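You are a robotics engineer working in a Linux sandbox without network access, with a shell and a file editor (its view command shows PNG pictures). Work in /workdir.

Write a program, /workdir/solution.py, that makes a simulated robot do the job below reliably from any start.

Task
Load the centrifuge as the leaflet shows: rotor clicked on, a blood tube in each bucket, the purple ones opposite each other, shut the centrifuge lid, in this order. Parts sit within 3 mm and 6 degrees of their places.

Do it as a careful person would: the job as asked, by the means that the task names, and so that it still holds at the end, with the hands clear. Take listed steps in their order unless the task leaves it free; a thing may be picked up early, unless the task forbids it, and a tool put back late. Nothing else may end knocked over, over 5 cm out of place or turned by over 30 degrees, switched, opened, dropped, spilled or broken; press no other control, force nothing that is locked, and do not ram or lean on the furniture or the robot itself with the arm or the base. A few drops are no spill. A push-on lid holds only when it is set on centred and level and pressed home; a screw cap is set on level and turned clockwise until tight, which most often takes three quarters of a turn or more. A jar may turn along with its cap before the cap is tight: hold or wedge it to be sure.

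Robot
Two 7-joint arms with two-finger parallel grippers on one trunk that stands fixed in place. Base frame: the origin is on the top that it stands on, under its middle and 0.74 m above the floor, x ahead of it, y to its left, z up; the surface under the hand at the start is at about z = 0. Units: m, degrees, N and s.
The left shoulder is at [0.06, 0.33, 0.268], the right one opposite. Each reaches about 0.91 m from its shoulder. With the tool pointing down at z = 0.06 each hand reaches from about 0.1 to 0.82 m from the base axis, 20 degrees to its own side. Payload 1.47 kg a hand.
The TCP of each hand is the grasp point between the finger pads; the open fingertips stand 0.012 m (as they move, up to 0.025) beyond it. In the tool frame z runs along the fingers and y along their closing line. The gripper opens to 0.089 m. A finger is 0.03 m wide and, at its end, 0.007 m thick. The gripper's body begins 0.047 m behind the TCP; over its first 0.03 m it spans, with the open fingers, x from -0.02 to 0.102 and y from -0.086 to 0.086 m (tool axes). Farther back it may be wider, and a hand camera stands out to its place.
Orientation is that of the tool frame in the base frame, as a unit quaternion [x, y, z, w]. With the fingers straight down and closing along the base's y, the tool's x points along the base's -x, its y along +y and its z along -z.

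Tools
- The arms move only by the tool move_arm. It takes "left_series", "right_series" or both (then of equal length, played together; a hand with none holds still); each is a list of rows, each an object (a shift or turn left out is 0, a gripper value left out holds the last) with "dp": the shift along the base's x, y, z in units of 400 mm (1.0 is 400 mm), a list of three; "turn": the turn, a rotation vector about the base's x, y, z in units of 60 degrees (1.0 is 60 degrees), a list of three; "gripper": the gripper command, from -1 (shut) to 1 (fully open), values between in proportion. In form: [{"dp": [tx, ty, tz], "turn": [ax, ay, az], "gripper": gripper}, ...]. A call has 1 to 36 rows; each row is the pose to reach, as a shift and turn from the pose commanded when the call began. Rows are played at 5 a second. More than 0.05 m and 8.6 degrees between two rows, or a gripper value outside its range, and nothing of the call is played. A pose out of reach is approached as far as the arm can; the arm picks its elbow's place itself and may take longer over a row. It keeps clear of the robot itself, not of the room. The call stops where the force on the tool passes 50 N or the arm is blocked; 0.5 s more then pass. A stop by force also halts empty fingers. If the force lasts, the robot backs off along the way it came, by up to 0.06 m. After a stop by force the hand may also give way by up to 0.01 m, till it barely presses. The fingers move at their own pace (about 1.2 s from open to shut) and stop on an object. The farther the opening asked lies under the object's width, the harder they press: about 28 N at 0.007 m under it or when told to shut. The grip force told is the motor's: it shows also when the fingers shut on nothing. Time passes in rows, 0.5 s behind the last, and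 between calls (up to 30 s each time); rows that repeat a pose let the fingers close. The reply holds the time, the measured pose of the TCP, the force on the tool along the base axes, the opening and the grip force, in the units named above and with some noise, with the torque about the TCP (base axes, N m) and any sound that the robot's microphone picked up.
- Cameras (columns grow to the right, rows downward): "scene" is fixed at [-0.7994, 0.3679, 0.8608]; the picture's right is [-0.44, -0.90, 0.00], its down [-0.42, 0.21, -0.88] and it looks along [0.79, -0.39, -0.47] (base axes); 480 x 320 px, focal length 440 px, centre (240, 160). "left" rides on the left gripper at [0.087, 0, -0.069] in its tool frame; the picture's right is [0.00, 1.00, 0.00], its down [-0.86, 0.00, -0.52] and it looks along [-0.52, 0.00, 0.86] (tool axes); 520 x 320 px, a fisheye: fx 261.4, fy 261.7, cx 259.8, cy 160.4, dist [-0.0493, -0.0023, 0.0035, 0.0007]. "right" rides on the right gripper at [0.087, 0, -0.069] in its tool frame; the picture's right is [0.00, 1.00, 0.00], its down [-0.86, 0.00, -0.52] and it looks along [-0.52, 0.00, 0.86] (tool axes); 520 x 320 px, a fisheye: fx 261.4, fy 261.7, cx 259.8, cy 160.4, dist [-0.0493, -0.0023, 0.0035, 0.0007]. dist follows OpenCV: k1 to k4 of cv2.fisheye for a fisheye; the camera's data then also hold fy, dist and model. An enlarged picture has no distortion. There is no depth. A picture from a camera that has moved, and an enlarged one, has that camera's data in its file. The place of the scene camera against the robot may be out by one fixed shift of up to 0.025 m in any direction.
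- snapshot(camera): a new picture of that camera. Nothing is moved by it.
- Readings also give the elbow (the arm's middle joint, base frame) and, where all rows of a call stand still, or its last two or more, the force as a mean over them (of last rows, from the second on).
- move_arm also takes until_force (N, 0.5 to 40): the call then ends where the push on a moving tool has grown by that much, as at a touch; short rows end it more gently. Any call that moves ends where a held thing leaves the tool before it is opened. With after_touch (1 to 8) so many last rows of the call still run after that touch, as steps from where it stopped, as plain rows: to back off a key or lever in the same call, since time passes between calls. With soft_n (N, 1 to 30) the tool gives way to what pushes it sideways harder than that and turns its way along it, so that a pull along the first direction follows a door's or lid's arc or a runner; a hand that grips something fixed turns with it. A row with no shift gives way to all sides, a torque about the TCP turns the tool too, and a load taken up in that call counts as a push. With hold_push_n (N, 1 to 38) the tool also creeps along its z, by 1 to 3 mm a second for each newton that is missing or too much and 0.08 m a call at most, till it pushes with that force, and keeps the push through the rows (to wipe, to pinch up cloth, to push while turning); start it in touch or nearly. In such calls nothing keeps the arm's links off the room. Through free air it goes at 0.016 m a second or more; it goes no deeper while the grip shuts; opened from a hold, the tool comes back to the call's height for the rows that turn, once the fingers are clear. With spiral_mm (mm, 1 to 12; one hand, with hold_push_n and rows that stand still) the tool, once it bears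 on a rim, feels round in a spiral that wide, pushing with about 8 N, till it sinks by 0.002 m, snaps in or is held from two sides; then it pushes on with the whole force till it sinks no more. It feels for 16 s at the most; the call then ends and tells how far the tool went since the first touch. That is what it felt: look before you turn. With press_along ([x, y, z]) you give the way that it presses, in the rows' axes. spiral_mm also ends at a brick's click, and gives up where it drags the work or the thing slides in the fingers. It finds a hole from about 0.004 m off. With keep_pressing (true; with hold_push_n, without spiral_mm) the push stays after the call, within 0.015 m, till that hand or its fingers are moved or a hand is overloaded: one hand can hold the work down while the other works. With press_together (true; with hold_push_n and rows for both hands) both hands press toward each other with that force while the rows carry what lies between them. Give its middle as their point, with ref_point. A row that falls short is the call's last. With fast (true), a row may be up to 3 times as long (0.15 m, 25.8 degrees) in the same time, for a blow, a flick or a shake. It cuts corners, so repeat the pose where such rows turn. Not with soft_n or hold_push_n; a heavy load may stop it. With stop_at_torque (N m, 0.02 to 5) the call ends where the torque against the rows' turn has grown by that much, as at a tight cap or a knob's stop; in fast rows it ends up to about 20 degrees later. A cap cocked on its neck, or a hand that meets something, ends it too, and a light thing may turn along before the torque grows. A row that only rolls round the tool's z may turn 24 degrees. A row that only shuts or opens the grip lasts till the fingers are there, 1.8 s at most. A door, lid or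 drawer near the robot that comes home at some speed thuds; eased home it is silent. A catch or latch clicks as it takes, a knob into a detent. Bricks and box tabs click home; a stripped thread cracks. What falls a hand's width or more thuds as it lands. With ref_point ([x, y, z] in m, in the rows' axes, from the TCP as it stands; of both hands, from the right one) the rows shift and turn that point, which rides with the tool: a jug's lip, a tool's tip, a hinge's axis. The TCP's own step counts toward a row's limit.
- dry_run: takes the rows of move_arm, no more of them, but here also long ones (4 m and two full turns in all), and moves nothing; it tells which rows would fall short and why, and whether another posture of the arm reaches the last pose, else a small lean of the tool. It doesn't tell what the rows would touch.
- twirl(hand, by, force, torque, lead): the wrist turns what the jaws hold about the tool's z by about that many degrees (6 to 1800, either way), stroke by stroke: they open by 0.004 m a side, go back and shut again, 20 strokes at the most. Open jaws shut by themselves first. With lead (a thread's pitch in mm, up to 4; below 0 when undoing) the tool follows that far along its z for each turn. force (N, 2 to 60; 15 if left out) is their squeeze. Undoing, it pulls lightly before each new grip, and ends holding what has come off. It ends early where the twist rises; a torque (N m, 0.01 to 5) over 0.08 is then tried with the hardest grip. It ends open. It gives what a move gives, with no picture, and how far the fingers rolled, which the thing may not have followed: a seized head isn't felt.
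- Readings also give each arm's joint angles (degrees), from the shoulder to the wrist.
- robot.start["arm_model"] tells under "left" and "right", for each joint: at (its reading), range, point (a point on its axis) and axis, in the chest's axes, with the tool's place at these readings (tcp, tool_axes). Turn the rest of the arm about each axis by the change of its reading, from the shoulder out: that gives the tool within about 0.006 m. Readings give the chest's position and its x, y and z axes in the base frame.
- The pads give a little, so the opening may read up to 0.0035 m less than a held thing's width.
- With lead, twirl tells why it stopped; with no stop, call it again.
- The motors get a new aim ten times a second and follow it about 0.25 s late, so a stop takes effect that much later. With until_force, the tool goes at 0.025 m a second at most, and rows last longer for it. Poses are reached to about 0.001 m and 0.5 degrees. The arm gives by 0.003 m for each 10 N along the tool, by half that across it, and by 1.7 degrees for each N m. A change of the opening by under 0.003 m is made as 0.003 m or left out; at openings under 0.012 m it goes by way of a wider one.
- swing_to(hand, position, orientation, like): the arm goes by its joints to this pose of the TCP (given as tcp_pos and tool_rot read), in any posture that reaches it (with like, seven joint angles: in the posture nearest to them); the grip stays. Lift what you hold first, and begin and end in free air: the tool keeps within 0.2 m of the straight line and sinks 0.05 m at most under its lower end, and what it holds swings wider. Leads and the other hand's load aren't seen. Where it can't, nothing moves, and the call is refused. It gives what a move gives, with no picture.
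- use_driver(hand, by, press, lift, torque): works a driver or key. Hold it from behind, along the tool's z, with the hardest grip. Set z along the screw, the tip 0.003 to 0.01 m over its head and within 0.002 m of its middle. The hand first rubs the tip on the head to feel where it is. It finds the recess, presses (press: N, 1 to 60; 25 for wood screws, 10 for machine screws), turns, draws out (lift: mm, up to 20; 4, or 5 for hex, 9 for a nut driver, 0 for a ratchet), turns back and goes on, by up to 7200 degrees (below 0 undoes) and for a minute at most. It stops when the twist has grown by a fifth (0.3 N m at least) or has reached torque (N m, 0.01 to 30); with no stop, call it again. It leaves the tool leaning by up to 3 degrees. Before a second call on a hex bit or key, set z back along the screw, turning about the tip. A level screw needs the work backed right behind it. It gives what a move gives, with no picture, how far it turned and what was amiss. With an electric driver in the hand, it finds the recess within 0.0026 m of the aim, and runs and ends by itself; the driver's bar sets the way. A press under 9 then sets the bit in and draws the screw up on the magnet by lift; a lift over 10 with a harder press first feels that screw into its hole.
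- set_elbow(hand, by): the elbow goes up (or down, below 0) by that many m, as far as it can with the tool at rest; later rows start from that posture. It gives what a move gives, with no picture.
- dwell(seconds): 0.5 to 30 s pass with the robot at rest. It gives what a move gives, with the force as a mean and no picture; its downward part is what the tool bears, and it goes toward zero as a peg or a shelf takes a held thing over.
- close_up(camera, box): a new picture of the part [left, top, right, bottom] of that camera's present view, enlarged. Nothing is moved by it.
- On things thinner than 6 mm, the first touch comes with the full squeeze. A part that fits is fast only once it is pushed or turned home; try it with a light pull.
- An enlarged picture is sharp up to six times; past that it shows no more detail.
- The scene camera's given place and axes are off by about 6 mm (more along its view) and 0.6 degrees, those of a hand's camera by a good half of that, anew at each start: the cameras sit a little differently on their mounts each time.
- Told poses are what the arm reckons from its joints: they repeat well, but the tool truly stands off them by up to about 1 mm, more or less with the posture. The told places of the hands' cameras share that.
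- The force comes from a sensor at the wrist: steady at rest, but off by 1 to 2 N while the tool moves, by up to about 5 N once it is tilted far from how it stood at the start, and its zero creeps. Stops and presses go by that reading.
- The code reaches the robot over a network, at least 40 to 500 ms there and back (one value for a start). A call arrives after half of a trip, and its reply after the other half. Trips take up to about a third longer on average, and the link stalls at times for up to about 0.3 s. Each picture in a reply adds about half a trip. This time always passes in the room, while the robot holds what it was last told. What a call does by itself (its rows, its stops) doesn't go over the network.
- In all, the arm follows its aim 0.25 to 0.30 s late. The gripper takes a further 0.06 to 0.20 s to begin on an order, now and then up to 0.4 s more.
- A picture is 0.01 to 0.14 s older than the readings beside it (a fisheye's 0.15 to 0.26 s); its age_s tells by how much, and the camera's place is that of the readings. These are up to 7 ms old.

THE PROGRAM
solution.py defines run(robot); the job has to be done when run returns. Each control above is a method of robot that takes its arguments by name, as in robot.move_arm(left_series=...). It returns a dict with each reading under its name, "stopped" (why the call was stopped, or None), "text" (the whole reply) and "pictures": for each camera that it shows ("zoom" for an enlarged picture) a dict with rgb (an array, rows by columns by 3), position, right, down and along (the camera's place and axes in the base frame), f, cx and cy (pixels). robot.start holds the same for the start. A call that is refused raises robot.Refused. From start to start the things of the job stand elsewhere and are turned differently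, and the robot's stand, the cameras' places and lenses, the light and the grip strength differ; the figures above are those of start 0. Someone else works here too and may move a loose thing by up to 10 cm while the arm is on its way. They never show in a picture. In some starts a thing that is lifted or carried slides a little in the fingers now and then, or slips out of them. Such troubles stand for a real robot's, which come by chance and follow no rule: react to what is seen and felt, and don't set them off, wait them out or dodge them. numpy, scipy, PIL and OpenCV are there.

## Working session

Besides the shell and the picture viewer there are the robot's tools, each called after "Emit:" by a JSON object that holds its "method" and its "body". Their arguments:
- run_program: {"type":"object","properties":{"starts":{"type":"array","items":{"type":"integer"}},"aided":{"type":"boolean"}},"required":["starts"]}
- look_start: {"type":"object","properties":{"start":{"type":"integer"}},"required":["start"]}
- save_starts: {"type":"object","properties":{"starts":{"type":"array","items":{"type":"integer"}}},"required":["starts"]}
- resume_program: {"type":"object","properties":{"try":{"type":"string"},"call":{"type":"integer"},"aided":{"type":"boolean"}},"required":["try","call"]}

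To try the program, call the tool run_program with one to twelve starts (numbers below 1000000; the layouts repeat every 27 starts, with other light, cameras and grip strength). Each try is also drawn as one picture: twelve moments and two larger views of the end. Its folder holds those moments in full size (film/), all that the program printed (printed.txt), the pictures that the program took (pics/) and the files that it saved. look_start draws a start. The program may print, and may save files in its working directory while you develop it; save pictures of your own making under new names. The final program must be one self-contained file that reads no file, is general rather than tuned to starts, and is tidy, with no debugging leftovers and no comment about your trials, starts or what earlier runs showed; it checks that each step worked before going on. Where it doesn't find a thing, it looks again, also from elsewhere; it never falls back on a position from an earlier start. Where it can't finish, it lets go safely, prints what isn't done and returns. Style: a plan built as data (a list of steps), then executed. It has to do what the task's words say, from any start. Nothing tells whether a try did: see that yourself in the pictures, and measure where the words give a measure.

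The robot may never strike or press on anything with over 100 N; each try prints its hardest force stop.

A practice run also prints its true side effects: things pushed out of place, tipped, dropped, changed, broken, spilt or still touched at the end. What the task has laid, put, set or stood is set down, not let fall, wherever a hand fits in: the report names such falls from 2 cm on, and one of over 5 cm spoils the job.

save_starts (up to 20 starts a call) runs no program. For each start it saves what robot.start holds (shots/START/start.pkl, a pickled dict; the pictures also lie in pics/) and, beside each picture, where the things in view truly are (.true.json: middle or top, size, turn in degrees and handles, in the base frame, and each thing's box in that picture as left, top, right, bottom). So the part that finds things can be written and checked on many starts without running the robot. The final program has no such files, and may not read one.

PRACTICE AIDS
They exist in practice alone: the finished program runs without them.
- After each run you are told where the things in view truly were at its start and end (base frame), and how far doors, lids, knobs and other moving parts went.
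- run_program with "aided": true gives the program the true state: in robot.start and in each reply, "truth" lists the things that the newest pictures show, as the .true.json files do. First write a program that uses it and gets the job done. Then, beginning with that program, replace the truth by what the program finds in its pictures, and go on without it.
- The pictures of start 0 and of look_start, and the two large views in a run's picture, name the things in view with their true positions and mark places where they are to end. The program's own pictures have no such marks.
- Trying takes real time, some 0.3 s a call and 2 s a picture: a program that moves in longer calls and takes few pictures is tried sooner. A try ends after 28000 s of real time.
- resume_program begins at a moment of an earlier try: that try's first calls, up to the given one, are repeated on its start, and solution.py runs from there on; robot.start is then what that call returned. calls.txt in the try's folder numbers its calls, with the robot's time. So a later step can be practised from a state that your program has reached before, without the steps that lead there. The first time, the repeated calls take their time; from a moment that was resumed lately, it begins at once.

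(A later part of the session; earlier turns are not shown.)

```bash
cd /workdir && cat dev/src/2_arm.py dev/src/4_hand.py
```

```text
# ---------------------------------------------------------------- model of the robot
CAMERA_PLACE = np.array([0.087, 0.0, -0.0695])
CAMERA_AXES = np.array([[0.0, -0.8559, -0.5171], [1.0, 0.0, 0.0], [0.0, -0.5171, 0.8559]])
MAST = [rod((0, 0, 0), (0, 0, 0.09), 0.045), prism((-0.01, 0, 0.095), (0.085, 0.03, 0.012)),
        rod((-0.066, 0, 0.085), (-0.066, 0, 0.13), 0.036),
        rod((-0.005, 0, 0.1), (-0.19, 0, 0.75), 0.022), prism((-0.17, 0, 0.85), (0.07, 0.07, 0.11))]


def link_balls(side):
    """Balls (link, x, y, z, radius) that cover the stretched arm, measured from its shoulder."""
    bulge = 0.062 if side == "left" else -0.062
    limbs = [(0, (0, 0, -0.24), (0, 0, -0.12), 0.05, 4), (1, (0, 0, -0.08), (0, 0, 0), 0.05, 3),
             (2, (0, -0.088, -0.005), (0, -0.088, 0.125), 0.05, 4),
             (2, (0, -0.04, 0.125), (0, 0, 0.15), 0.05, 2),
             (3, (0, 0, 0.2), (0.0525, 0, 0.293), 0.048, 3),
             (4, (0.0525, 0.082, 0.293), (-0.025, 0.082, 0.395), 0.048, 4),
             (4, (-0.025, 0.03, 0.4), (-0.025, 0, 0.47), 0.047, 3),
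             (5, (-0.025, bulge / 2, 0.515), (-0.025, bulge, 0.555), 0.038, 2),
             (5, (-0.025, bulge, 0.595), (-0.025, bulge, 0.6355), 0.04, 2),
             (6, (-0.025, 0, 0.6355), (-0.101, 0, 0.6355), 0.046, 3),
             (6, (-0.101, 0, 0.675), (-0.101, 0, 0.715), 0.042, 2)]
    return np.array([(link, *p, r) for link, a, b, r, n in limbs for p in np.linspace(a, b, n)])


def hand_balls(gap, load):
    """Balls (x, y, z, radius, precision) that cover the hand and its load, in the tool's frame.

    What is placed precisely may pass closer: on a straight move its clearance counts that much more.
    """
    tip = fingertip(gap)
    balls = [(0.058, 0, -0.105, 0.018, 2)]
    for s in (-1, 1):
        balls += [(0.091, s * 0.007, -0.079, 0.022, 2)]
        balls += [(x, s * (gap / 2 + 0.003), tip - 0.005, 0.005, 4) for x in (-0.011, 0, 0.011)]
        balls += [(x, s * (gap / 2 + 0.005), tip - 0.02, 0.008, 4) for x in (-0.008, 0.008)]
        balls += [(0, s * (gap / 2 + 0.007), tip - 0.042, 0.016, 3),
                  (0, s * (gap / 4 + 0.044), -0.045, 0.02, 2),
                  (0, s * 0.014, -0.068, 0.024, 2), (0, s * 0.042, -0.072, 0.024, 2),
                  (0, s * 0.022, -0.103, 0.035, 2), (0, s * 0.01, -0.138, 0.04, 1.5)]
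    if load is not None:
        radius = load.kind.width / 2
        depths = np.linspace(radius, load.kind.length - radius, 3)
        balls += [(*load.at(d), radius + 0.002, 4) for d in depths]
        if load.kind is ROTOR:
            rings = ring_centres(load) - 0.006 * load.axes[:, 2]
            balls += [(*c, RING_OUTER + 0.002, 4) for c in rings]
    return np.array(balls)


def ring_centres(rotor):
    return rotor.at(RING_DEPTH) + RING_PITCH * compass(60.0 * np.arange(6)) @ rotor.axes.T


class Linkage:
    """Forward and inverse kinematics of one arm, for many postures at once (radians)."""

    def __init__(self, start, side):
        model = start["arm_model"][side]
        chest, chest_axes = np.array(start["chest position"]), np.array(start["chest axes"])
        points = np.array(model["point"] + [model["tcp"]]) @ chest_axes + chest
        axes = np.vstack([unit(np.array(model["axis"])), model["tool_axes"]]) @ chest_axes
        for i, angle in enumerate(model["at"]):
            back = about(axes[i], -angle)
            points[i + 1:] = (points[i + 1:] - points[i]) @ back.T + points[i]
            axes[i + 1:] = axes[i + 1:] @ back.T
        self.points, self.axes = points, axes[:7]
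        self.tool_axes = Rotation.from_matrix(axes[7:].T).as_matrix()
        self.shoulder = points[0]
        self.limits = np.radians(np.array(model["range"]) + np.outer([6, 4, 6, 3, 6, 6, 8], [1, -1]))
        self.balls = link_balls(side)

    def frames(self, q):
        """Turn and shift of the foot and of each link against the stretched arm."""
        turns, shifts = [np.tile(np.eye(3), (len(q), 1, 1))], [np.zeros((len(q), 3))]
        for i in range(7):
            pivot = turns[-1] @ self.points[i] + shifts[-1]
            turns.append(turns[-1] @ Rotation.from_rotvec(q[:, i, None] * self.axes[i]).as_matrix())
            shifts.append(pivot - turns[-1] @ self.points[i])
        return np.stack(turns, 1), np.stack(shifts, 1)

    def tool(self, q):
        turns, shifts = self.frames(q)
        return turns[:, 7] @ self.points[7] + shifts[:, 7], turns[:, 7] @ self.tool_axes

    def upright(self, bearing, radius, z):
        """Elbow-up postures with the fingers straight down, or the nearest to them."""
        upper, fore = np.hypot(0.0525, 0.293), np.hypot(0.0775, 0.3425)
        out, high = radius - 0.076, z + 0.247 - self.shoulder[2]
        bend = np.arccos(np.clip((out ** 2 + high ** 2 - upper ** 2 - fore ** 2)
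                                 / (2 * upper * fore), -0.92, 0.97))
        pitch = np.arctan2(out, high) - np.arctan2(fore * np.sin(bend), upper + fore * np.cos(bend))
        q = np.zeros((len(bend), 7))
        q[:, 0] = bearing * self.axes[0, 2]
        q[:, 1] = pitch - np.arctan2(0.0525, 0.293)
        q[:, 3] = bend + np.arctan2(0.0525, 0.293) + np.arctan2(0.0775, 0.3425)
        q[:, 5] = np.pi - q[:, 1] - q[:, 3]
        return q

    def solve(self, places, turns, swivel=0.0, seed=None):
        """Postures for these tool poses with the third joint at swivel, and which ones hold."""
        if seed is None:
            wrist = places - 0.247 * turns[:, :, 2] - self.shoulder
            q = self.upright(np.arctan2(wrist[:, 1], wrist[:, 0]), np.hypot(wrist[:, 0], wrist[:, 1]),
                             wrist[:, 2] + self.shoulder[2] - 0.247)
            rest = self.tool(q)[1].transpose(0, 2, 1) @ turns
            roll = np.arctan2(rest[:, 1, 0] - rest[:, 0, 1], rest[:, 0, 0] + rest[:, 1, 1])
            q[:, 6], q[:, 2] = roll * self.axes[6, 2], swivel
        else:
            q = np.array(np.broadcast_to(seed, (len(places), 7)))
        free, busy = [0, 1, 3, 4, 5, 6], np.arange(len(q))
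        for _ in range(30):
            turn, shift = self.frames(q[busy])
            tcp = turn[:, 7] @ self.points[7] + shift[:, 7]
            twist = turns[busy] @ (turn[:, 7] @ self.tool_axes).transpose(0, 2, 1)
            miss = np.c_[places[busy] - tcp, 0.3 * Rotation.from_matrix(twist).as_rotvec()]
            axes = np.einsum("nijk,ik->nij", turn[:, :7], self.axes)
            pivots = np.einsum("nijk,ik->nij", turn[:, :7], self.points[:7]) + shift[:, :7]
            slope = np.concatenate([np.cross(axes, tcp[:, None] - pivots), 0.3 * axes], 2)[:, free]
            normal = slope @ slope.transpose(0, 2, 1) + 1e-4 * np.eye(6)
            step = np.linalg.solve(normal, slope @ miss[..., None])[..., 0]
            q[np.ix_(busy, free)] += step / np.maximum(1, np.abs(step).max(1, keepdims=True) / 0.4)
            busy = busy[np.abs(miss).max(1) > 3e-4]
            if not len(busy):
                break
        if seed is None:
            q[:, [0, 6]] = wrap(q[:, [0, 6]], 2 * np.pi)
        holds = self.within_limits(q) & (q[:, 3] > np.radians(38))
        holds[busy] = False
        return q, holds

    def within_limits(self, q):
        return ((q > self.limits[:, 0]) & (q < self.limits[:, 1])).all(1)

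    def body(self, q, gap, load=None):
        """Centres (posture, ball, xyz), radii, precisions and link numbers of the covering balls."""
        hand = hand_balls(gap, load)
        links = np.r_[self.balls[:, 0], np.full(len(hand), 7)].astype(int)
        stretched = np.vstack([self.balls[:, 1:4] + self.shoulder,
                               hand[:, :3] @ self.tool_axes.T + self.points[7]])
        turns, shifts = self.frames(q)
        centres = np.einsum("nbij,bj->nbi", turns[:, links], stretched) + shifts[:, links]
        precisions = np.r_[np.ones(len(self.balls)), hand[:, 4]]
        return centres, np.r_[self.balls[:, 4], hand[:, 3]], precisions, links


class Space:
    """The free room for one arm, given obstacles, the other arm's balls and the hand's state."""

    def __init__(self, linkage, prisms, other, gap, load=None, precise=False):
        self.linkage, self.prisms, self.other = linkage, np.array(prisms), other
        self.gap, self.load, self.precise = gap, load, precise

    def clearances(self, q):
        """For each posture: the room that the links have, and the room that the hand has."""
        centres, radii, precisions, links = self.linkage.body(np.atleast_2d(q), self.gap, self.load)
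        to_other = (cdist(centres.reshape(-1, 3), self.other[:, :3]) - self.other[:, 3]).min(1)
        room = np.minimum(distance_to(self.prisms, centres), to_other.reshape(centres.shape[:2])) - radii
        room = room * precisions if self.precise else room
        arm = room[:, (links >= 2) & (links < 7)].min(1)
        for far, near in ((links >= 5, links <= 2), (links == 7, (links >= 3) & (links <= 5))):
            a, b = centres[:, far], centres[:, near]
            squares = (a * a).sum(2)[:, :, None] + (b * b).sum(2)[:, None] - 2 * a @ b.transpose(0, 2, 1)
            gaps = np.sqrt(np.maximum(squares, 0)) - radii[far, None] - radii[near]
            arm = np.minimum(arm, gaps.min((1, 2)) + 0.008)
        return np.c_[arm, room[:, links == 7].min(1)]

    def clearance(self, q):
        return self.clearances(q).min(1)

    def passable(self, a, b, margins):
        """Whether the joints can go straight from a to b with the given margins at the ends."""
        count = int(np.abs((b - a) * [0.7, 0.7, 0.3, 0.5, 0.2, 0.3, 0.12]).sum() / 0.015) + 3
        share = np.linspace(0, 1, count)
        from_ends = 0.002 * np.arange(count)
        need = np.minimum(np.minimum(margins[0] + from_ends, margins[1] + from_ends[::-1]), margins[2])
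        q = a + share[:, None] * (b - a)
        return all((self.clearance(q[some]) >= need[some]).all() for some in (slice(1, None, 6), slice(None)))

    def stations(self, start, goal, scatter):
        """Postures to go by: over both ends, fingers down at several heights, and some at random."""
        linkage, ends = self.linkage, np.array([start, goal])
        places, turns = linkage.tool(ends)
        found = []
        for rise in (0.05, 0.12, 0.22):
            q, holds = linkage.solve(places + rise * UP, turns, seed=ends)
            found += [np.r_[p[:6], roll] for p in q[holds] for roll in ends[:, 6]]
        bearings = np.linspace(start[0], goal[0], 3) * linkage.axes[0, 2]
        radii = [0.17, 0.26, 0.38, *np.hypot(*(places - linkage.shoulder)[:, :2].T)]
        grid = np.array([(b, r, z, roll) for b in bearings for r in radii
                         for z in (0.24, 0.33, 0.43, 0.54) for roll in ends[:, 6]])
        q = linkage.upright(*grid.T[:3])
        q[:, 6] = grid[:, 3]
        q = np.vstack([ends, np.reshape(found, (-1, 7)), q])
        chance = np.random.default_rng(scatter)
        pairs, share = chance.integers(min(len(q), 2 + 2 * len(found)), size=(2, scatter)), chance.random((scatter, 1))
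        strays = share * q[pairs[0]] + (1 - share) * q[pairs[1]]
        strays += chance.normal(0, [0.3, 0.25, 0.3, 0.35, 0.15, 0.25, 0.5], (scatter, 7))
        q = np.vstack([q[2:], strays])
        return q[linkage.within_limits(q) & (linkage.tool(q)[1][:, 2, 2] < -0.6)]

    def route(self, start, goal, barred=()):
        """The postures of a short free way to goal, or None. Barred postures are kept away from."""
        at_ends = self.clearance(np.array([start, goal])) - 0.004
        for margin, scatter in ((0.035, 0), (0.025, 400), (0.012, 700)):
            stations = self.stations(start, goal, scatter)
            nodes = np.vstack([start, goal, stations[self.clearance(stations) > margin + 0.004]])
            margins = np.r_[at_ends, np.full(len(nodes) - 2, margin)]
            scaled = nodes * [1, 1.3, 0.7, 1, 0.5, 0.6, 0.35]
            cost = cdist(scaled, scaled) + 0.3
            came, queue, checks = {0: None}, [], 0
            for j in range(1, len(nodes)):
                heapq.heappush(queue, (cost[0, j] + (j != 1) * cost[j, 1], cost[0, j], 0, j))
            while queue and checks < 500 and 1 not in came:
                _, so_far, i, j = heapq.heappop(queue)
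                if j in came:
                    continue
                checks += 1
                line = np.linspace(scaled[i], scaled[j], 25)
                if any(np.linalg.norm(line - b * [1, 1.3, 0.7, 1, 0.5, 0.6, 0.35], axis=1).min() < 0.1
                       for b in barred):
                    continue
                if self.passable(nodes[i], nodes[j], (margins[i], margins[j], margin)):
                    came[j] = i
                    for k in set(range(1, len(nodes))) - set(came):
                        total = so_far + cost[j, k]
                        heapq.heappush(queue, (total + 1.5 * (k != 1) * cost[k, 1], total, j, k))
            if 1 in came:
                way = [1]
                while came[way[-1]]:
                    way.append(came[way[-1]])
                return nodes[way[::-1]]
        return None


# ---------------------------------------------------------------- one hand
class Hand:
    """One arm with its gripper and camera: what it was last told, and what it last read."""

    def __init__(self, robot, side):
        self.robot, self.side = robot, side
        self.linkage = Linkage(robot.start, side)
        self.lens = robot.start["pictures"][side]
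        self.fix, self.white = np.zeros(6), np.ones(3)
        self.spindle = None      # where this hand's own camera finds the spindle
        self.load = None         # the part that it holds, in the tool's frame
        self.barred = []         # postures that the robot has refused
        self.read(robot.start)
        self.aim = self.place, self.turn

    def read(self, reply):
        self.place = np.array(reply[f"{self.side}_tcp_pos"])
        self.turn = Rotation.from_quat(reply[f"{self.side}_tool_rot"]).as_matrix()
        self.posture = np.radians(reply[f"{self.side}_joint angles"])
        self.force = np.array(reply[f"{self.side}_ft_force"])
        self.gap = reply[f"{self.side}_finger_gap"]
        self.stopped = reply.get("stopped")
        self.clicked = any(f"heard: {sound}" in reply.get("text", "") for sound in ("snap", "click"))

    @property
    def held(self):
        return self.load.carried(self.place, self.turn)

    def balls(self, postures=None, first_link=0):
        """Balls (x, y, z, radius) that cover this arm, as it stands or in each of the postures."""
        q = np.atleast_2d(self.posture if postures is None else postures)
        centres, radii, _, links = self.linkage.body(q, self.gap, self.load)
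        keep = links >= first_link
        return np.c_[centres[:, keep].reshape(-1, 3), np.tile(radii[keep], len(q))]

    def distance(self, postures, others):
        """How near this arm comes to the other balls in each of the postures."""
        balls = self.balls(postures, 2)
        gaps = (cdist(balls[:, :3], others[:, :3]) - others[:, 3]).min(1) - balls[:, 3]
        return gaps.reshape(len(np.atleast_2d(postures)), -1).min(1)

    def swing(self, posture):
        """Go to a posture by the joints. False if the robot refuses."""
        places, turns = self.linkage.tool(posture[None])
        try:
            self.read(self.robot.swing_to(
                hand=self.side, position=places[0].tolist(), like=np.degrees(posture).tolist(),
                orientation=Rotation.from_matrix(turns[0]).as_quat().tolist()))
        except self.robot.Refused:
            self.barred.append(posture)
            return False
        self.aim = (self.place, self.turn) if self.stopped else (places[0], turns[0])
        return True

    def follow(self, poses, **options):
        """Take the tool through these poses, a row each."""
        place, turn = self.aim
        rows = [{"dp": ((p - place) / 0.4).tolist(),
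                 "turn": (Rotation.from_matrix(r @ turn.T).as_rotvec(degrees=True) / 60).tolist()}
                for p, r in poses]
        self.read(self.robot.move_arm(**{f"{self.side}_series": rows}, **options))
        self.aim = (self.place, self.turn) if self.stopped else poses[-1]

    def slide(self, goal, goal_turn=None, step=0.025, **options):
        """Take the tool straight to a pose. False if it was stopped on the way."""
        place, turn = self.aim
        twist = Rotation.from_matrix((turn if goal_turn is None else goal_turn) @ turn.T).as_rotvec()
        count = min(36, int(max(np.linalg.norm(goal - place) / step, np.linalg.norm(twist) / 0.1)) + 1)
        self.follow([(place + s * (goal - place), Rotation.from_rotvec(s * twist).as_matrix() @ turn)
                     for s in np.arange(1, count + 1) / count], **options)
        if self.stopped and "until_force" in options:
            along = unit(goal - place)
            self.aim = place + along * ((self.place - place) @ along), self.turn
        return not self.stopped

    def open(self, gap):
        command = float(np.clip(2 * gap / 0.089 - 1, -1, 1))
        self.read(self.robot.move_arm(**{f"{self.side}_series": [{"gripper": command}]}))

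    def view_from(self, place, turn):
        """The geometry of a wide picture taken with the tool at this pose."""
        right, down, along = (turn @ CAMERA_AXES).T
        picture = dict(self.lens, position=place + turn @ CAMERA_PLACE, right=right, down=down, along=along)
        return View(picture, self.fix)

    def look(self):
        return View(self.robot.snapshot(camera=self.side)["pictures"][self.side], self.fix, self.white)

    def zoom(self, point, half):
        """An enlarged picture of all that lies within half of the point."""
        wide = self.view_from(self.place, self.turn)
        reach = min(half / wide.pixel_size(point), wide.size[1] / 2)
        middle = np.clip(wide.project(point), reach, wide.size - reach)
        box = np.round(np.r_[middle - reach, middle + reach]).astype(int).tolist()
        return View(self.robot.close_up(camera=self.side, box=box)["pictures"]["zoom"], self.fix, self.white)
```

```bash
cd /workdir && cat dev/src/3_see.py
```

```text
# ---------------------------------------------------------------- pictures
class View:
    """A picture of a hand's camera, with that camera's corrections for mount and colour."""

    def __init__(self, picture, fix=np.zeros(6), white=np.ones(3)):
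        self.picture, self.white, self.channels = picture, white, {}
        told_axes = np.column_stack([picture[k] for k in ("right", "down", "along")])
        self.place = picture["position"] + told_axes @ fix[:3]
        self.axes = told_axes @ Rotation.from_rotvec(fix[3:]).as_matrix()
        self.tool_turn = Rotation.from_matrix(told_axes @ CAMERA_AXES.T).as_matrix()
        self.tool_place = picture["position"] - self.tool_turn @ CAMERA_PLACE
        self.focal = np.array([picture["f"], picture.get("fy", picture["f"])])
        self.centre = np.array([picture["cx"], picture["cy"]])
        self.bend = picture["dist"] if picture.get("model") == "fisheye" else None
        self.size = np.array(picture["rgb"].shape[1::-1])

    def stretch(self, angle):
        return 1 + sum(k * angle ** (2 * i + 2) for i, k in enumerate(self.bend))

    def project(self, points):
        local = (points - self.place) @ self.axes
        if self.bend is None:
            return self.centre + self.focal * local[..., :2] / np.maximum(local[..., 2:], 1e-4)
        off = np.linalg.norm(local[..., :2], axis=-1, keepdims=True) + 1e-12
        angle = np.minimum(np.arctan2(off, local[..., 2:]), 1.6)
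        return self.centre + self.focal * local[..., :2] / off * angle * self.stretch(angle)

    def on_level(self, pixels, z):
        """Where the pixels' rays meet the height z; far away for rays that do not sink."""
        flat = (pixels - self.centre) / self.focal
        if self.bend is not None:
            angle = bent = np.linalg.norm(flat, axis=-1, keepdims=True) + 1e-12
            for _ in range(6):
                angle = bent / self.stretch(angle)
            flat = flat / bent * np.tan(np.minimum(angle, 1.5))
        rays = np.concatenate([flat, np.ones_like(flat[..., :1])], -1) @ self.axes.T
        return self.place + rays * (z - self.place[2]) / np.minimum(rays[..., 2:], -1e-3)

    def shows(self, pixels):
        inside = ((pixels > 2) & (pixels < self.size - 2)).all(-1)
        if self.bend is not None:
            inside &= np.linalg.norm((pixels - self.centre) / self.focal, axis=-1) < 0.95
        return inside

    def pixel_size(self, point):
        """The length that one pixel covers at this point."""
        local = (point - self.place) @ self.axes
        return (local[2] if self.bend is None else np.linalg.norm(local)) / self.focal[0]

    @cached_property
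    def colours(self):
        return cv2.GaussianBlur(self.picture["rgb"].astype(np.float32), (0, 0), 0.7) / self.white

    def channel(self, tint):
        """An image that is high where the picture has this tint."""
        if tint not in self.channels:
            r, g, b = np.moveaxis(self.colours, -1, 0)
            total = r + g + b + 30
            make = {"light": lambda: np.log(total), "dark": lambda: -np.log(total),
                    "red": lambda: 2 * np.maximum(r - np.maximum(1.3 * g, b), 0) / total,
                    "purple": lambda: 8 * np.maximum(np.minimum(r, b) - g, 0) / total,
                    "blue": lambda: 3 * np.maximum(b - np.maximum(1.25 * r, g), 0) / total}
            self.channels[tint] = make[tint]().astype(np.float32)
        return self.channels[tint]

    def sample(self, tint, pixels):
        where = [pixels[..., 1] - 0.5, pixels[..., 0] - 0.5]
        return ndimage.map_coordinates(self.channel(tint), where, order=1, mode="nearest")

    def value(self, tint, points):
        return self.sample(tint, self.project(points))

    def find_edges(self, tint, points, normals, reach, either_way=False):
        """Where the tint falls off most along each normal: pixels, and which ones are real edges."""
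        pixels = self.project(points)
        steps = np.arange(-reach - 1, reach + 1.01, 0.5)
        values = self.sample(tint, pixels[:, None] + steps[:, None] * normals[:, None])
        if tint in ("dark", "light"):
            sign = 1 if tint == "light" else -1
            linear = np.exp(sign * values)
            values = sign * linear / linear.mean(1, keepdims=True)
        fall = values[:, :-4] - values[:, 4:]
        fall = np.abs(fall) if either_way else fall
        best, rows = fall.argmax(1), np.arange(len(pixels))
        inner = np.clip(best, 1, fall.shape[1] - 2)
        before, peak, after = (fall[rows, inner + k] for k in (-1, 0, 1))
        between = np.clip(0.5 * (before - after) / np.minimum(before - 2 * peak + after, -1e-6), -1, 1)
        found = pixels + (steps[inner + 2] + 0.5 * between)[:, None] * normals
        return found, (best == inner) & (peak > 0.05) & self.shows(pixels)


def circle_marks(view, centre, radius, axes=np.eye(3), count=48):
    """Points on a circle, and its outward normals in the picture."""
    out = compass(np.arange(count) * 360.0 / count) @ axes.T
    points = centre + radius * out
    pixels = view.project(points)
    along = np.roll(pixels, -1, 0) - np.roll(pixels, 1, 0)
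    normals = unit(along[:, ::-1] * [1, -1])
    outward = ((view.project(points + 1e-4 * out) - pixels) * normals).sum(1)
    return points, normals * np.sign(outward)[:, None]


def outline_marks(view, part):
    """Points on the outline of a part as this view sees it, and the outward normals there."""
    ring = compass(np.arange(0, 360, 7.5)) @ part.axes.T
    pieces = []
    for piece in part.kind.outline:
        points = np.vstack([part.at(depth) + radius * ring for depth, radius in piece])
        pixels = view.project(points)
        order = cv2.convexHull(pixels.astype(np.float32), returnPoints=False)[:, 0]
        points, pixels = points[order], pixels[order]
        sides = np.roll(pixels, -1, 0) - pixels
        normals = unit(sides[:, ::-1] * [1, -1])
        normals *= np.sign(((pixels - pixels.mean(0)) * normals).sum(1))[:, None]
        pieces.append((points, pixels, normals, np.linalg.norm(sides, axis=1)))
    spacing = max(1.5, 0.001 / view.pixel_size(part.top))
    marks, outward = [], []
    for piece in pieces:
        points, _, normals, lengths = piece
        ends = np.cumsum(lengths)
        run = np.arange(0, ends[-1], spacing)
        side = np.searchsorted(ends, run, "right")
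        share = ((ends[side] - run) / lengths[side])[:, None]
        spots = share * points[side] + (1 - share) * np.roll(points, -1, 0)[side]
        free = np.ones(len(spots), bool)
        for _, corners, walls, _ in (other for other in pieces if other is not piece):
            beyond = view.project(spots) @ walls.T - (corners * walls).sum(1)
            free &= beyond.max(1) > spacing
        marks.append(spots[free])
        outward.append(normals[side][free])
    return np.vstack(marks), np.vstack(outward)


def ring_marks(view, rotor):
    """The far half of each ring's outer edge, and the near half of the edge of its hole."""
    marks, outward = [], []
    for centre in ring_centres(rotor):
        for radius, sink, far in ((RING_OUTER, 0.0, True), (RING_INNER, 0.002, False)):
            middle = centre - sink * rotor.axes[:, 2]
            points, normals = circle_marks(view, middle, radius, rotor.axes, 24)
            facing = unit(points - middle) @ unit(middle - view.place)
            keep = facing > -0.08 if far else facing < 0.08
            marks.append(points[keep])
            outward.append(normals[keep])
    return np.vstack(marks), np.vstack(outward)


def behind_fingers(view, gap, points):
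    """Which points the fingers hide or border on in this view."""
    hidden = np.zeros(len(points), bool)
    for side in (-1, 1):
        corners = np.array([(x, side * (gap / 2 + y), z) for x in (-0.016, 0.016)
                            for y in (-0.0012, 0.012) for z in (-0.035, fingertip(gap) + 0.001)])
        hull = cv2.convexHull(view.project(view.tool_place + corners @ view.tool_turn.T).astype(np.float32))
        hidden |= [cv2.pointPolygonTest(hull, tuple(map(float, p)), False) > 0 for p in view.project(points)]
    return hidden


def fit_part(view, part, freedoms, gap, rings=True, reaches=(0.004, 0.002, 0.0012, 0.0008)):
    """Move a part until its edges lie on the picture's. Gives the part and the share that fits.

    Each freedom is (shift, turn, spread): a way the part may move, about its top, and how far.
    """
    shifts = np.array([f[0] * f[2] for f in freedoms])
    turns = np.array([f[1] * f[2] for f in freedoms])
    scale = view.pixel_size(part.top)

    def moved(amounts):
        turn = Rotation.from_rotvec(np.radians(amounts @ turns)).as_matrix()
        return replace(part, top=part.top + amounts @ shifts, axes=turn @ part.axes)

    amounts, share = np.zeros(len(freedoms)), 0.0
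    for reach in reaches:
        now, batches, wanted = moved(amounts), [], 0
        sources = [(outline_marks, part.kind.tint)] + [(ring_marks, "light")] * (rings and part.kind is ROTOR)
        for marks, tint in sources:
            points, normals = marks(view, now)
            pixels, real = view.find_edges(tint, points, normals, max(2.0, reach / scale), tint == "light")
            seen = ~behind_fingers(view, gap, points)
            wanted += seen.sum()
            batches.append([a[real & seen] for a in ((points - now.top) @ now.axes, normals, pixels)])
        local, normals, pixels = (np.vstack(b) for b in zip(*batches))
        if len(local) < 12:
            return part, 0.0
        noise = max(0.0002, 0.3 * scale, reach / 6)

        def misses(trial):
            there = moved(trial)
            off = ((view.project(there.top + local @ there.axes.T) - pixels) * normals).sum(1)
            return np.r_[off * scale / noise, 2 * trial]

        result = least_squares(misses, amounts, loss="cauchy", max_nfev=15)
        amounts = result.x
        share = (np.abs(result.fun[:len(local)]) * noise < max(0.0005, scale)).sum() / wanted
    return moved(amounts), float(share)


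def turn_rotor(view, rotor):
    """The rotor turned about its axis to where its rings show best."""
    def sharpness(trial):
        points, normals = ring_marks(view, trial)
        pixels, step = view.project(points), normals * max(1.5, 0.001 / view.pixel_size(rotor.top))
        jump = np.abs(view.sample("light", pixels + step) - view.sample("light", pixels - step))
        return np.minimum(jump, 0.3)[view.shows(pixels)].sum()

    return max((replace(rotor, axes=rotor.axes @ about(UP, a)) for a in np.arange(-30, 30, 1.5)),
               key=sharpness)


def standing_scores(view, kind, tops):
    """How much a part of this kind standing with its top at each place stands out."""
    radius, depth = kind.width / 2, kind.outline[-1][-1][0]
    away = unit((tops - view.place) * [1, 1, 0])
    across = np.cross(UP, away)
    inner = [tops - share * depth * UP for share in (0.0, 0.25, 0.5, 0.8)]
    inner += [tops + 0.6 * radius * d for d in (away, across, -across)]
    clear = radius + np.maximum(0.004, 2.5 * np.linalg.norm(tops - view.place, axis=1) / view.focal[0])[:, None]
    outer = [tops + clear * (np.cos(a) * away + np.sin(a) * across) for a in np.radians([-90, -45, 0, 45, 90])]
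    low = tops - 0.7 * depth * UP
    outer += [low + (clear + 0.002) * across, low - (clear + 0.002) * across]
    if kind in (BUCKET, ROTOR):
        outer.append(tops - depth * UP - (clear + 0.004) * away)
    pixels = view.project(np.stack(inner + outer, 1))
    values = view.sample(kind.tint, pixels)
    inside, outside = np.sort(values[:, :len(inner)], 1), np.sort(values[:, len(inner):], 1)
    contrast = 0.5 * (inside[:, 0] + inside.mean(1) - outside[:, -2] - outside.mean(1))
    contrast = np.where(inside[:, 1] - outside[:, -2] > 0.4 * contrast, contrast, 0)
    return np.where(view.shows(pixels).all(1), contrast, 0)


def spot_standing(view, kind):
    """The parts of this kind that seem to stand on the bench or in the rack, best first."""
    image = view.channel(kind.tint)
    floor = np.median(image) + 0.25 if kind is BUCKET else 0.2
    pixels = np.argwhere(image > floor)[:, ::-1] + 0.5
    tops = view.on_level(pixels[view.shows(pixels)], kind.rest_z)
    tops = tops[np.linalg.norm(tops - view.place, axis=1) < 0.8]
    tops = tops[np.unique(np.round(tops[:, :2] / 0.0015), axis=0, return_index=True)[1]]
    scores = standing_scores(view, kind, tops)
    found = []
    while len(found) < 20 and len(scores) and scores.max() > 0.3:
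        best = scores.argmax()
        doubt = 0.006 + 0.02 * float(np.linalg.norm(tops[best] - view.place))
        found.append(Part(kind, tops[best], np.eye(3), float(scores[best]), doubt))
        scores[np.linalg.norm(tops - tops[best], axis=1) < 1.1 * kind.width] = 0
    return found


def spot_bowl(view):
    """The likeliest place of the bowl in a picture (white around a dark hollow), and its score."""
    cell, pad = 0.004, 32
    xs, ys = (view.place[i] + np.arange(-0.8, 0.8, cell) for i in (0, 1))
    grid = np.stack([*np.meshgrid(xs, ys, indexing="ij"), np.full((len(xs), len(ys)), RIM_Z)], -1)
    pixels = view.project(grid)
    light = np.where(view.shows(pixels), view.sample("light", pixels), np.nan)

    def shifted(offset):
        i, j = np.round(offset[:2] / cell).astype(int) + pad
        return light[i:i + len(xs) - 2 * pad, j:j + len(ys) - 2 * pad]

    rim = np.mean([np.nan_to_num(np.clip(shifted(0.114 * d) - shifted(0.097 * d), -0.4, 0.4))
                   for d in compass(np.arange(0, 360, 10.0))], 0)
    middles = grid[pad:-pad, pad:-pad]
    white = np.mean([np.nan_to_num(shifted(0.115 * d)) for d in compass(np.arange(0, 360, 45.0))], 0)
    cone = np.clip(white - view.value("light", middles - 0.055 * UP), 0, 1)
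    scores = rim / 0.4 * (0.5 + 0.5 * cone)
    best = np.unravel_index(scores.argmax(), scores.shape)
    return level(middles[best], 0.0), float(scores[best])


def housing_marks():
    """Points on the straight edges of the housing's top and their outward directions."""
    run = np.linspace(-0.08, 0.08, 17)
    marks = [((s * HOUSING_SIDE, t - 0.01, RIM_Z), (s, 0, 0)) for s in (-1, 1) for t in run]
    marks += [((t, HOUSING_FRONT, RIM_Z), (0, -1, 0)) for t in run]
    return np.array([m[0] for m in marks]), np.array([m[1] for m in marks], float)


def spot_heading(views, spindle):
    """The turn of the centrifuge: white at its front and corners, dark at the hinge, a blue tab."""
    points, outward = housing_marks()
    hinge = np.array([(x, HINGE[1], HINGE[2]) for x in (-0.03, 0, 0.03)])
    tab = HINGE + about(X, -LID_OPEN) @ [0, -TAB_REACH, 0]

    def score(degrees):
        turn, total = about(UP, degrees), 0.0
        for view in views:
            inside, outside = (spindle + (points + d * outward) @ turn.T for d in (-0.007, 0.007))
            drop = np.clip(view.value("light", inside) - view.value("light", outside), -0.3, 0.3)
            total += (drop * view.shows(view.project(inside))).mean()
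            at_hinge, at_front = (view.value("light", spindle + (hinge * [1, s, 1]) @ turn.T) for s in (1, -1))
            total += 0.3 * np.clip(at_front - at_hinge, -0.6, 0.6).mean()
            total += 0.2 * min(0.5, view.value("blue", (spindle + turn @ tab)[None])[0])
        return total

    return max(np.arange(-180.0, 180.0, 2.0), key=score)


def housing_white(views, spindle):
    """The colour that a camera gives the white top of the housing, at unit brightness."""
    rim = spindle + RIM_Z * UP + 0.113 * compass(np.arange(0, 360, 5.0))
    colours = []
    for view in views:
        pixels = view.project(rim)
        u, v = pixels[view.shows(pixels)].astype(int).T
        colours.append(view.colours[v, u])
    colours = np.vstack(colours)
    white = np.median(colours[colours.sum(1) >= np.median(colours.sum(1))], 0)
    return white / white.mean()


def spot_lid(view, bench):
    """The lid's angle by where its blue tab shows, or None."""
    side = bench.turn[:, 0]

    def score(angle):
        def blue(reaches, asides):
            points = np.array([bench.tab(angle, r) + a * side for r in reaches for a in asides])
            return (view.value("blue", points) * view.shows(view.project(points))).mean()
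        return blue((0.234, 0.243, 0.252), (-0.02, 0, 0.02)) - 0.5 * blue((0.22, 0.266), (-0.015, 0.015))

    best = max(np.arange(-3.0, LID_OPEN + 5, 0.5), key=score)
    return float(best) if score(best) > 0.15 else None


def fit_centrifuge(pictures, spindle, degrees):
    """Fit a camera's mount and the centrifuge's place to pictures of the empty bowl.

    Gives the mount's correction, the spindle, the centrifuge's turn and the share that fits.
    """
    sides, outward = housing_marks()
    spreads = np.r_[np.full(3, 0.004), np.full(3, np.radians(0.5)), 0.05, 0.05, 20.0]
    origin = np.r_[np.zeros(6), spindle[:2], degrees]
    painted = [View(p) for p in pictures]
    amounts, share = np.zeros(9), 0.0

    def state(trial):
        values = origin + trial * spreads
        return [View(p, values[:6]) for p in pictures], level(values[6:8], 0.0), about(UP, values[8])

    for reach in (0.014, 0.008, 0.004, 0.002, 0.0012, 0.0012):
        views, centre, turn = state(amounts)
        batches, wanted = [], 0
        for view, source in zip(views, painted):
            view.channels = source.channels
            groups = [circle_marks(view, centre + RIM_Z * UP, RIM_RADIUS, count=96)]
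            for (z, radius), sign in zip(CONE, (1, -1)):
                points, normals = circle_marks(view, centre + z * UP, radius, count=64)
                keep = sign * unit((points - centre) * [1, 1, 0]) @ unit((centre - view.place) * [1, 1, 0]) > 0.45
                groups.append((points[keep], normals[keep]))
            points = centre + sides @ turn.T
            normals = unit(view.project(points + 1e-3 * outward @ turn.T) - view.project(points))
            keep = ((points - view.place) * (outward @ turn.T)).sum(1) > 0.01
            groups.append((points[keep], -normals[keep]))
            points, normals = (np.vstack(g) for g in zip(*groups))
            scale = view.pixel_size(centre + RIM_Z * UP)
            pixels, real = view.find_edges("dark", points, normals, max(2.0, reach / scale))
            wanted += view.shows(view.project(points)).sum()
            batches.append((((points - centre) @ turn)[real], normals[real], pixels[real], scale))
        noise = max(0.00025, reach / 6)

        def misses(trial):
            views, centre, turn = state(trial)
            offs = [((view.project(centre + local @ turn.T) - pixels) * normals).sum(1) * scale / noise
                    for view, (local, normals, pixels, scale) in zip(views, batches)]
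            return np.concatenate(offs + [2 * trial])

        result = least_squares(misses, amounts, loss="cauchy", max_nfev=15)
        amounts = result.x
        share = (np.abs(result.fun[:-9]) * noise < 0.0007).sum() / max(wanted, 1)
    values = origin + amounts * spreads
    return values[:6], level(values[6:8], 0.0), float(values[8]), float(share)
```

```bash
cd /workdir && cat dev/src/5_bench.py dev/src/6_ways.py
```

```text
# ---------------------------------------------------------------- model of the bench
def slab(z):
    return prism((0, 0, z - 0.5), (3, 3, 0.5))


class Bench:
    """The centrifuge with what stands around it, the parts that wait and those that are in."""

    def __init__(self, spindle, degrees):
        self.spindle, self.degrees = spindle, degrees
        self.lid_angle = LID_OPEN
        self.rotor_degrees = None
        self.waiting, self.seated, self.rack = [], [], []

    @property
    def turn(self):
        return about(UP, self.degrees)

    def box(self, origin, centre, half, corner=0.0, tilt=0.0, hole=-1.0):
        """An obstacle in the centrifuge's frame, tilted backward about a line through origin."""
        axes = self.turn @ about(X, -tilt)
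        return prism(self.spindle + self.turn @ origin + axes @ centre, half, corner, axes, hole)

    def housing(self, hole=-1.0):
        middle, half = (HOUSING_BACK + HOUSING_FRONT) / 2, (HOUSING_BACK - HOUSING_FRONT) / 2
        return [self.box(0 * UP, (0, 0, RIM_Z / 2), (HOUSING_SIDE, HOUSING_BACK, RIM_Z / 2), 0.035, hole=hole),
                self.box(0 * UP, (0, middle - half + 0.017, RIM_Z / 2), (0.1, 0.02, RIM_Z / 2), 0.02)]

    def lid(self, degrees, spare=0.0):
        """The lid at this angle; with some edge to spare, without its tab."""
        discs = [self.box(HINGE, (0, -HINGE[1], z), (r - spare, r - spare, h), r - spare, degrees)
                 for z, r, h in ((0.003, LID_RADIUS, 0.011), (0.022, 0.095, 0.014))]
        tab = self.box(HINGE, (0, -TAB_REACH, 0.002), (TAB_WIDTH / 2, 0.013, 0.007), tilt=degrees)
        return discs if spare else discs + [tab]

    def leaflet(self, behind=0.0):
        """The room beside the centrifuge in which the leaflet leans."""
        return self.box(np.array([0.375, 0.02 + behind, 0.0]), (0, 0.1, 0.165), (0.245, 0.1, 0.165), tilt=24)

    def fixtures(self):
        walls = [self.box(0 * UP, (0, WALL_BEHIND + 0.5, 0), (3, 0.5, 3)),
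                 self.box(0 * UP, (WALL_BESIDE + 0.5, 0, 0), (0.5, 3, 3))]
        return MAST + walls + [self.leaflet()]

    def from_afar(self):
        """Obstacles for long moves, which pass over all small things."""
        full_bowl = rod(self.spindle, self.spindle + 0.15 * UP, 0.06)
        return self.fixtures() + self.housing() + self.lid(self.lid_angle) + [slab(0.09), full_bowl]

    def close_by(self, without=None):
        """Obstacles for short moves between the small things."""
        parts = [p for p in self.waiting + self.seated
                 if without is None or p.kind is not without.kind or apart(p.top, without.top) > 0.02]
        rods = [rod(p.at(p.kind.length), p.top, p.kind.width / 2) for p in parts]
        rods += [rod(level(p, 0.0), level(p, 0.046), 0.034) for p in self.rack]
        return self.fixtures() + self.housing(RIM_RADIUS) + self.lid(self.lid_angle) + [slab(0.0)] + rods

    def screens(self):
        """What hides the bench from a camera."""
        return MAST + self.housing() + self.lid(self.lid_angle) + [self.leaflet(0.09)]

    def covers(self, points, edge=0.0):
        local = (points - self.spindle) @ self.turn
        return (np.abs(local[..., 0]) < 0.7 - edge) & (np.abs(local[..., 1] - 0.025) < 0.41 - edge)

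    def cells(self):
        """Spots that cover the bench."""
        grid = np.array([(x, y, 0.05) for x in np.arange(-0.65, 0.66, 0.05) for y in np.arange(-0.35, 0.41, 0.05)])
        spots = self.spindle + grid @ self.turn.T
        return spots[distance_to(self.screens(), spots) > 0.01]

    def seat(self, kind, number, spindle):
        """The part as it sits in the end. The seats count from the one along the hinge."""
        if kind is ROTOR:
            return Part(kind, level(spindle, kind.seat_z), self.turn)
        ring = spindle + RING_PITCH * compass(np.float64(self.rotor_degrees + 60 * number))
        return Part(kind, level(ring, kind.seat_z), np.eye(3))

    def tab(self, degrees, reach=TAB_REACH):
        return self.spindle + self.turn @ (HINGE + about(X, -degrees) @ [0, -reach, 0.002])


def in_sight(eye, points, prisms, samples):
    """Which points can be seen from the eye past the prisms."""
    rays = points[:, None] + np.linspace(0, 0.9, samples)[:, None] * (eye - points)[:, None]
    return distance_to(prisms, rays).min(1) > 0.004


def past_balls(eye, points, balls):
    """Which points can be seen from the eye past the balls."""
    balls = balls[np.linalg.norm(balls[:, :3] - eye, axis=1) > 0.05]
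    lengths, rays = np.linalg.norm(points - eye, axis=1), unit(points - eye)
    along = np.clip(rays @ (balls[:, :3] - eye).T, 0, lengths[:, None])
    misses = np.linalg.norm(eye + along[..., None] * rays[:, None] - balls[:, :3], axis=2)
    return (misses > balls[:, 3] + 0.003).all(1)


def coverage(view, cells, screens):
    """How well a wide picture shows each of the cells, from 0 to 1."""
    pixels = view.project(cells)
    worth = np.clip((0.75 - np.linalg.norm(cells - view.place, axis=1)) / 0.35, 0, 1) * view.shows(pixels)
    worth[(pixels[:, 1] > 0.62 * view.size[1]) & (np.abs(pixels[:, 0] - view.centre[0]) > 40)] = 0
    if worth.any():
        worth[worth > 0] *= in_sight(view.place, cells[worth > 0], screens, 14)
    return worth


# ---------------------------------------------------------------- choosing postures
YAWS = np.arange(0.0, 360.0, 15.0)
LEANS = (0, 8, -8, 18, -18, 30, -30, 42, -42)
SWIVELS = np.array([0.0, -0.5, 0.5, -1.0, 1.0])
TAB_GRIP_REACH, PAD_BACK = 0.247, 0.008
LID_ANGLES = np.linspace(LID_OPEN, 0.0, 6)


@dataclass
class Way:
    """A short run of tool poses, the postures that reach them and what speaks against it."""
    hand: Hand
    cost: float
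    places: np.ndarray = None
    turns: np.ndarray = None
    postures: np.ndarray = None


def cheapest(ways):
    return min(ways, key=lambda way: way.cost)


def best_way(hand, spaces, places, turns, extra=0.0):
    """The best of several runs of poses (run, pose), each pose judged in its own space."""
    linkage, runs = hand.linkage, np.repeat(np.arange(len(places)), len(SWIVELS))
    swivels = np.tile(SWIVELS, len(places))
    costs = np.broadcast_to(extra, len(places))[runs] + 1.2 * np.abs(swivels)
    postures, rooms = np.zeros((len(runs), len(spaces), 7)), np.ones((len(runs), 2))
    alive = np.flatnonzero(np.isfinite(costs))
    for k, space in enumerate(spaces):
        if len(alive):
            seed = postures[alive, k - 1] if k else None
            q, holds = linkage.solve(places[runs[alive], k], turns[runs[alive], k], swivels[alive], seed)
            postures[alive, k], alive = q, alive[holds]
        if len(alive):
            rooms[alive] = np.minimum(rooms[alive], space.clearances(postures[alive, k]))
            alive = alive[rooms[alive].min(1) > 0.012]
    if not len(alive):
        return Way(hand, np.inf)
    q = postures[alive]
    slack = np.minimum(q - linkage.limits[:, 0], linkage.limits[:, 1] - q).min((1, 2))
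    straight_wrist = np.maximum(0, 0.3 - np.abs(q[:, :, 5]).min(1))
    effort = np.abs(q[:, 0] - hand.posture) @ [0.1, 0.1, 0.1, 0.1, 0.2, 0.1, 0.15]
    costs = (costs[alive] + 60 * np.maximum(0, 0.05 - rooms[alive]).sum(1)
             + 3 * np.maximum(0, 0.25 - slack) + 3 * straight_wrist + effort)
    for posture in hand.barred:
        costs += 20 * (np.abs(q[:, 0] - posture).max(1) < 0.2)
    best = costs.argmin()
    return Way(hand, float(costs[best]), places[runs[alive[best]]], turns[runs[alive[best]]], q[best])


def grip_pose(part, turn):
    """Where the TCP is when the pads lie on the part with the tool turned like this."""
    pads = part.at(part.kind.grip_depth - PAD_BACK)
    return pads - (fingertip(part.kind.width) - PAD_BACK) * turn[..., 2]


def in_tool_frame(part, place, turn):
    return part.carried(-turn.T @ place, turn.T)


def wide_gap(kind):
    return kind.width + (0.018 if kind in TUBES else 0.026)


def narrow_gap(kind):
    return kind.width + (0.02 if kind is ROTOR else 0.011)


def way_to_take(hand, space, part, lean, extra=0.0):
    """Over the part, half way down, at it, with it lifted straight up, and with it drawn away."""
    turns = np.array([tool_down(yaw, lean) for yaw in YAWS])
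    at, back = grip_pose(part, turns), turns[:, :, 2] / turns[:, 2:, 2]
    over = at + back * np.maximum(0.055, 0.135 - at[:, 2:])
    lift = 0.09 if part.kind in TUBES else 0.05
    places = np.stack([over, (over + at) / 2, at, at + lift * UP, at + lift * UP + (0.11 - lift) * back], 1)
    return best_way(hand, [space] * 5, places, np.repeat(turns[:, None], 5, 1), extra)


def way_to_seat(hand, space, load, seat, clear_z=0.162):
    """With the load's foot over all else, half way down, and with the load in its seat."""
    spins = 60.0 * np.arange(6) if seat.kind is ROTOR else YAWS
    turns = np.array([about(UP, spin) @ seat.axes @ load.axes.T for spin in spins])
    at = seat.top - turns @ load.top
    rise = (clear_z + seat.kind.length - seat.top[2]) * UP
    places = np.stack([at + rise, at + rise / 2, at], 1)
    return best_way(hand, [space] * 3, places, np.repeat(turns[:, None], 3, 1))


def way_to_shut(hand, spaces, bench):
    """Over the open lid's tab, then with the tab between the pads at each of the lid's angles."""
    places, turns, extra = [], [], []
    for side in (-90, 90):
        for first in (0, 20, -20, 40, -40):
            for last in (0, 15, -15, 30, -30):
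                run = [tool_down(bench.degrees + side, lean) for lean in np.linspace(first, last, len(LID_ANGLES))]
                at = [tab_grip(bench, angle, turn) for angle, turn in zip(LID_ANGLES, run)]
                places.append([at[0] - 0.06 * run[0][:, 2], *at, at[-1] + 0.09 * UP])
                turns.append([run[0], *run, run[-1]])
                extra.append((abs(first) + 2 * abs(last)) / 40)
    return best_way(hand, [spaces[0], *spaces, spaces[-1]], np.array(places), np.array(turns), extra)


def tab_grip(bench, angle, turn):
    return bench.tab(angle, TAB_GRIP_REACH) - (fingertip(TAB_WIDTH) - 0.007) * turn[:, 2]


def rolls_over(hand, space, target):
    """Postures that differ by the last joint alone, with the fingers pointing at the target."""
    linkage = hand.linkage
    outward, rolls = heading(target - linkage.shoulder), np.radians(np.linspace(-135, 135, 13))
    tries = np.array([(lean, aside, distance, swivel) for lean in (0, 12, 25, 40, 55) for aside in (0, -40, 40)
                      for distance in (0.1, 0.14, 0.2) for swivel in SWIVELS if lean or not aside])
    turns = np.array([tool_down(outward + aside, lean) for lean, aside, _, _ in tries])
    q, holds = linkage.solve(target - tries[:, 2:3] * turns[:, :, 2], turns, tries[:, 3])
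    sweeps = np.repeat(q[holds, None], len(rolls), 1)
    sweeps[:, :, 6] = rolls if hand.posture[6] < 0 else -rolls
    rooms = np.array([space.clearance(sweep).min() for sweep in sweeps])
    if not (rooms > 0.02).any():
        return None
    costs = np.abs(tries[holds]) @ [0.04, 0.005, 10, 1] + 80 * np.maximum(0, 0.04 - rooms) + 100 * (rooms <= 0.02)
    return sweeps[costs.argmin(), ::4]


def raised_postures(hand, count=900):
    """A spread of postures in which the arm stands tall and takes up little room."""
    chance = np.random.default_rng(0)
    q = np.tile(hand.posture, (count, 1))
    q[:, 0] += chance.normal(0, 1.1, count)
    q[:, 1:5] = chance.uniform([-0.7, -0.9, 0.7, 0.0], [0.8, 0.9, 1.6, 0.0], (count, 4))
    q[:, 5] = np.pi - q[:, 1] - q[:, 3] - chance.uniform(0, 0.7, count)
    return q[hand.linkage.within_limits(q)]


def legs(linkage, start, goal):
    """The straight way of the joints, cut into legs on which the tool keeps near the chord."""
    places = linkage.tool(np.linspace(start, goal, 9))[0]
    astray = np.linalg.norm(places - np.linspace(places[0], places[-1], 9), axis=1).max()
    if astray < 0.09 and places[:, 2].min() > places[[0, -1], 2].min() - 0.025:
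        return [goal]
    return legs(linkage, start, (start + goal) / 2) + legs(linkage, (start + goal) / 2, goal)
```

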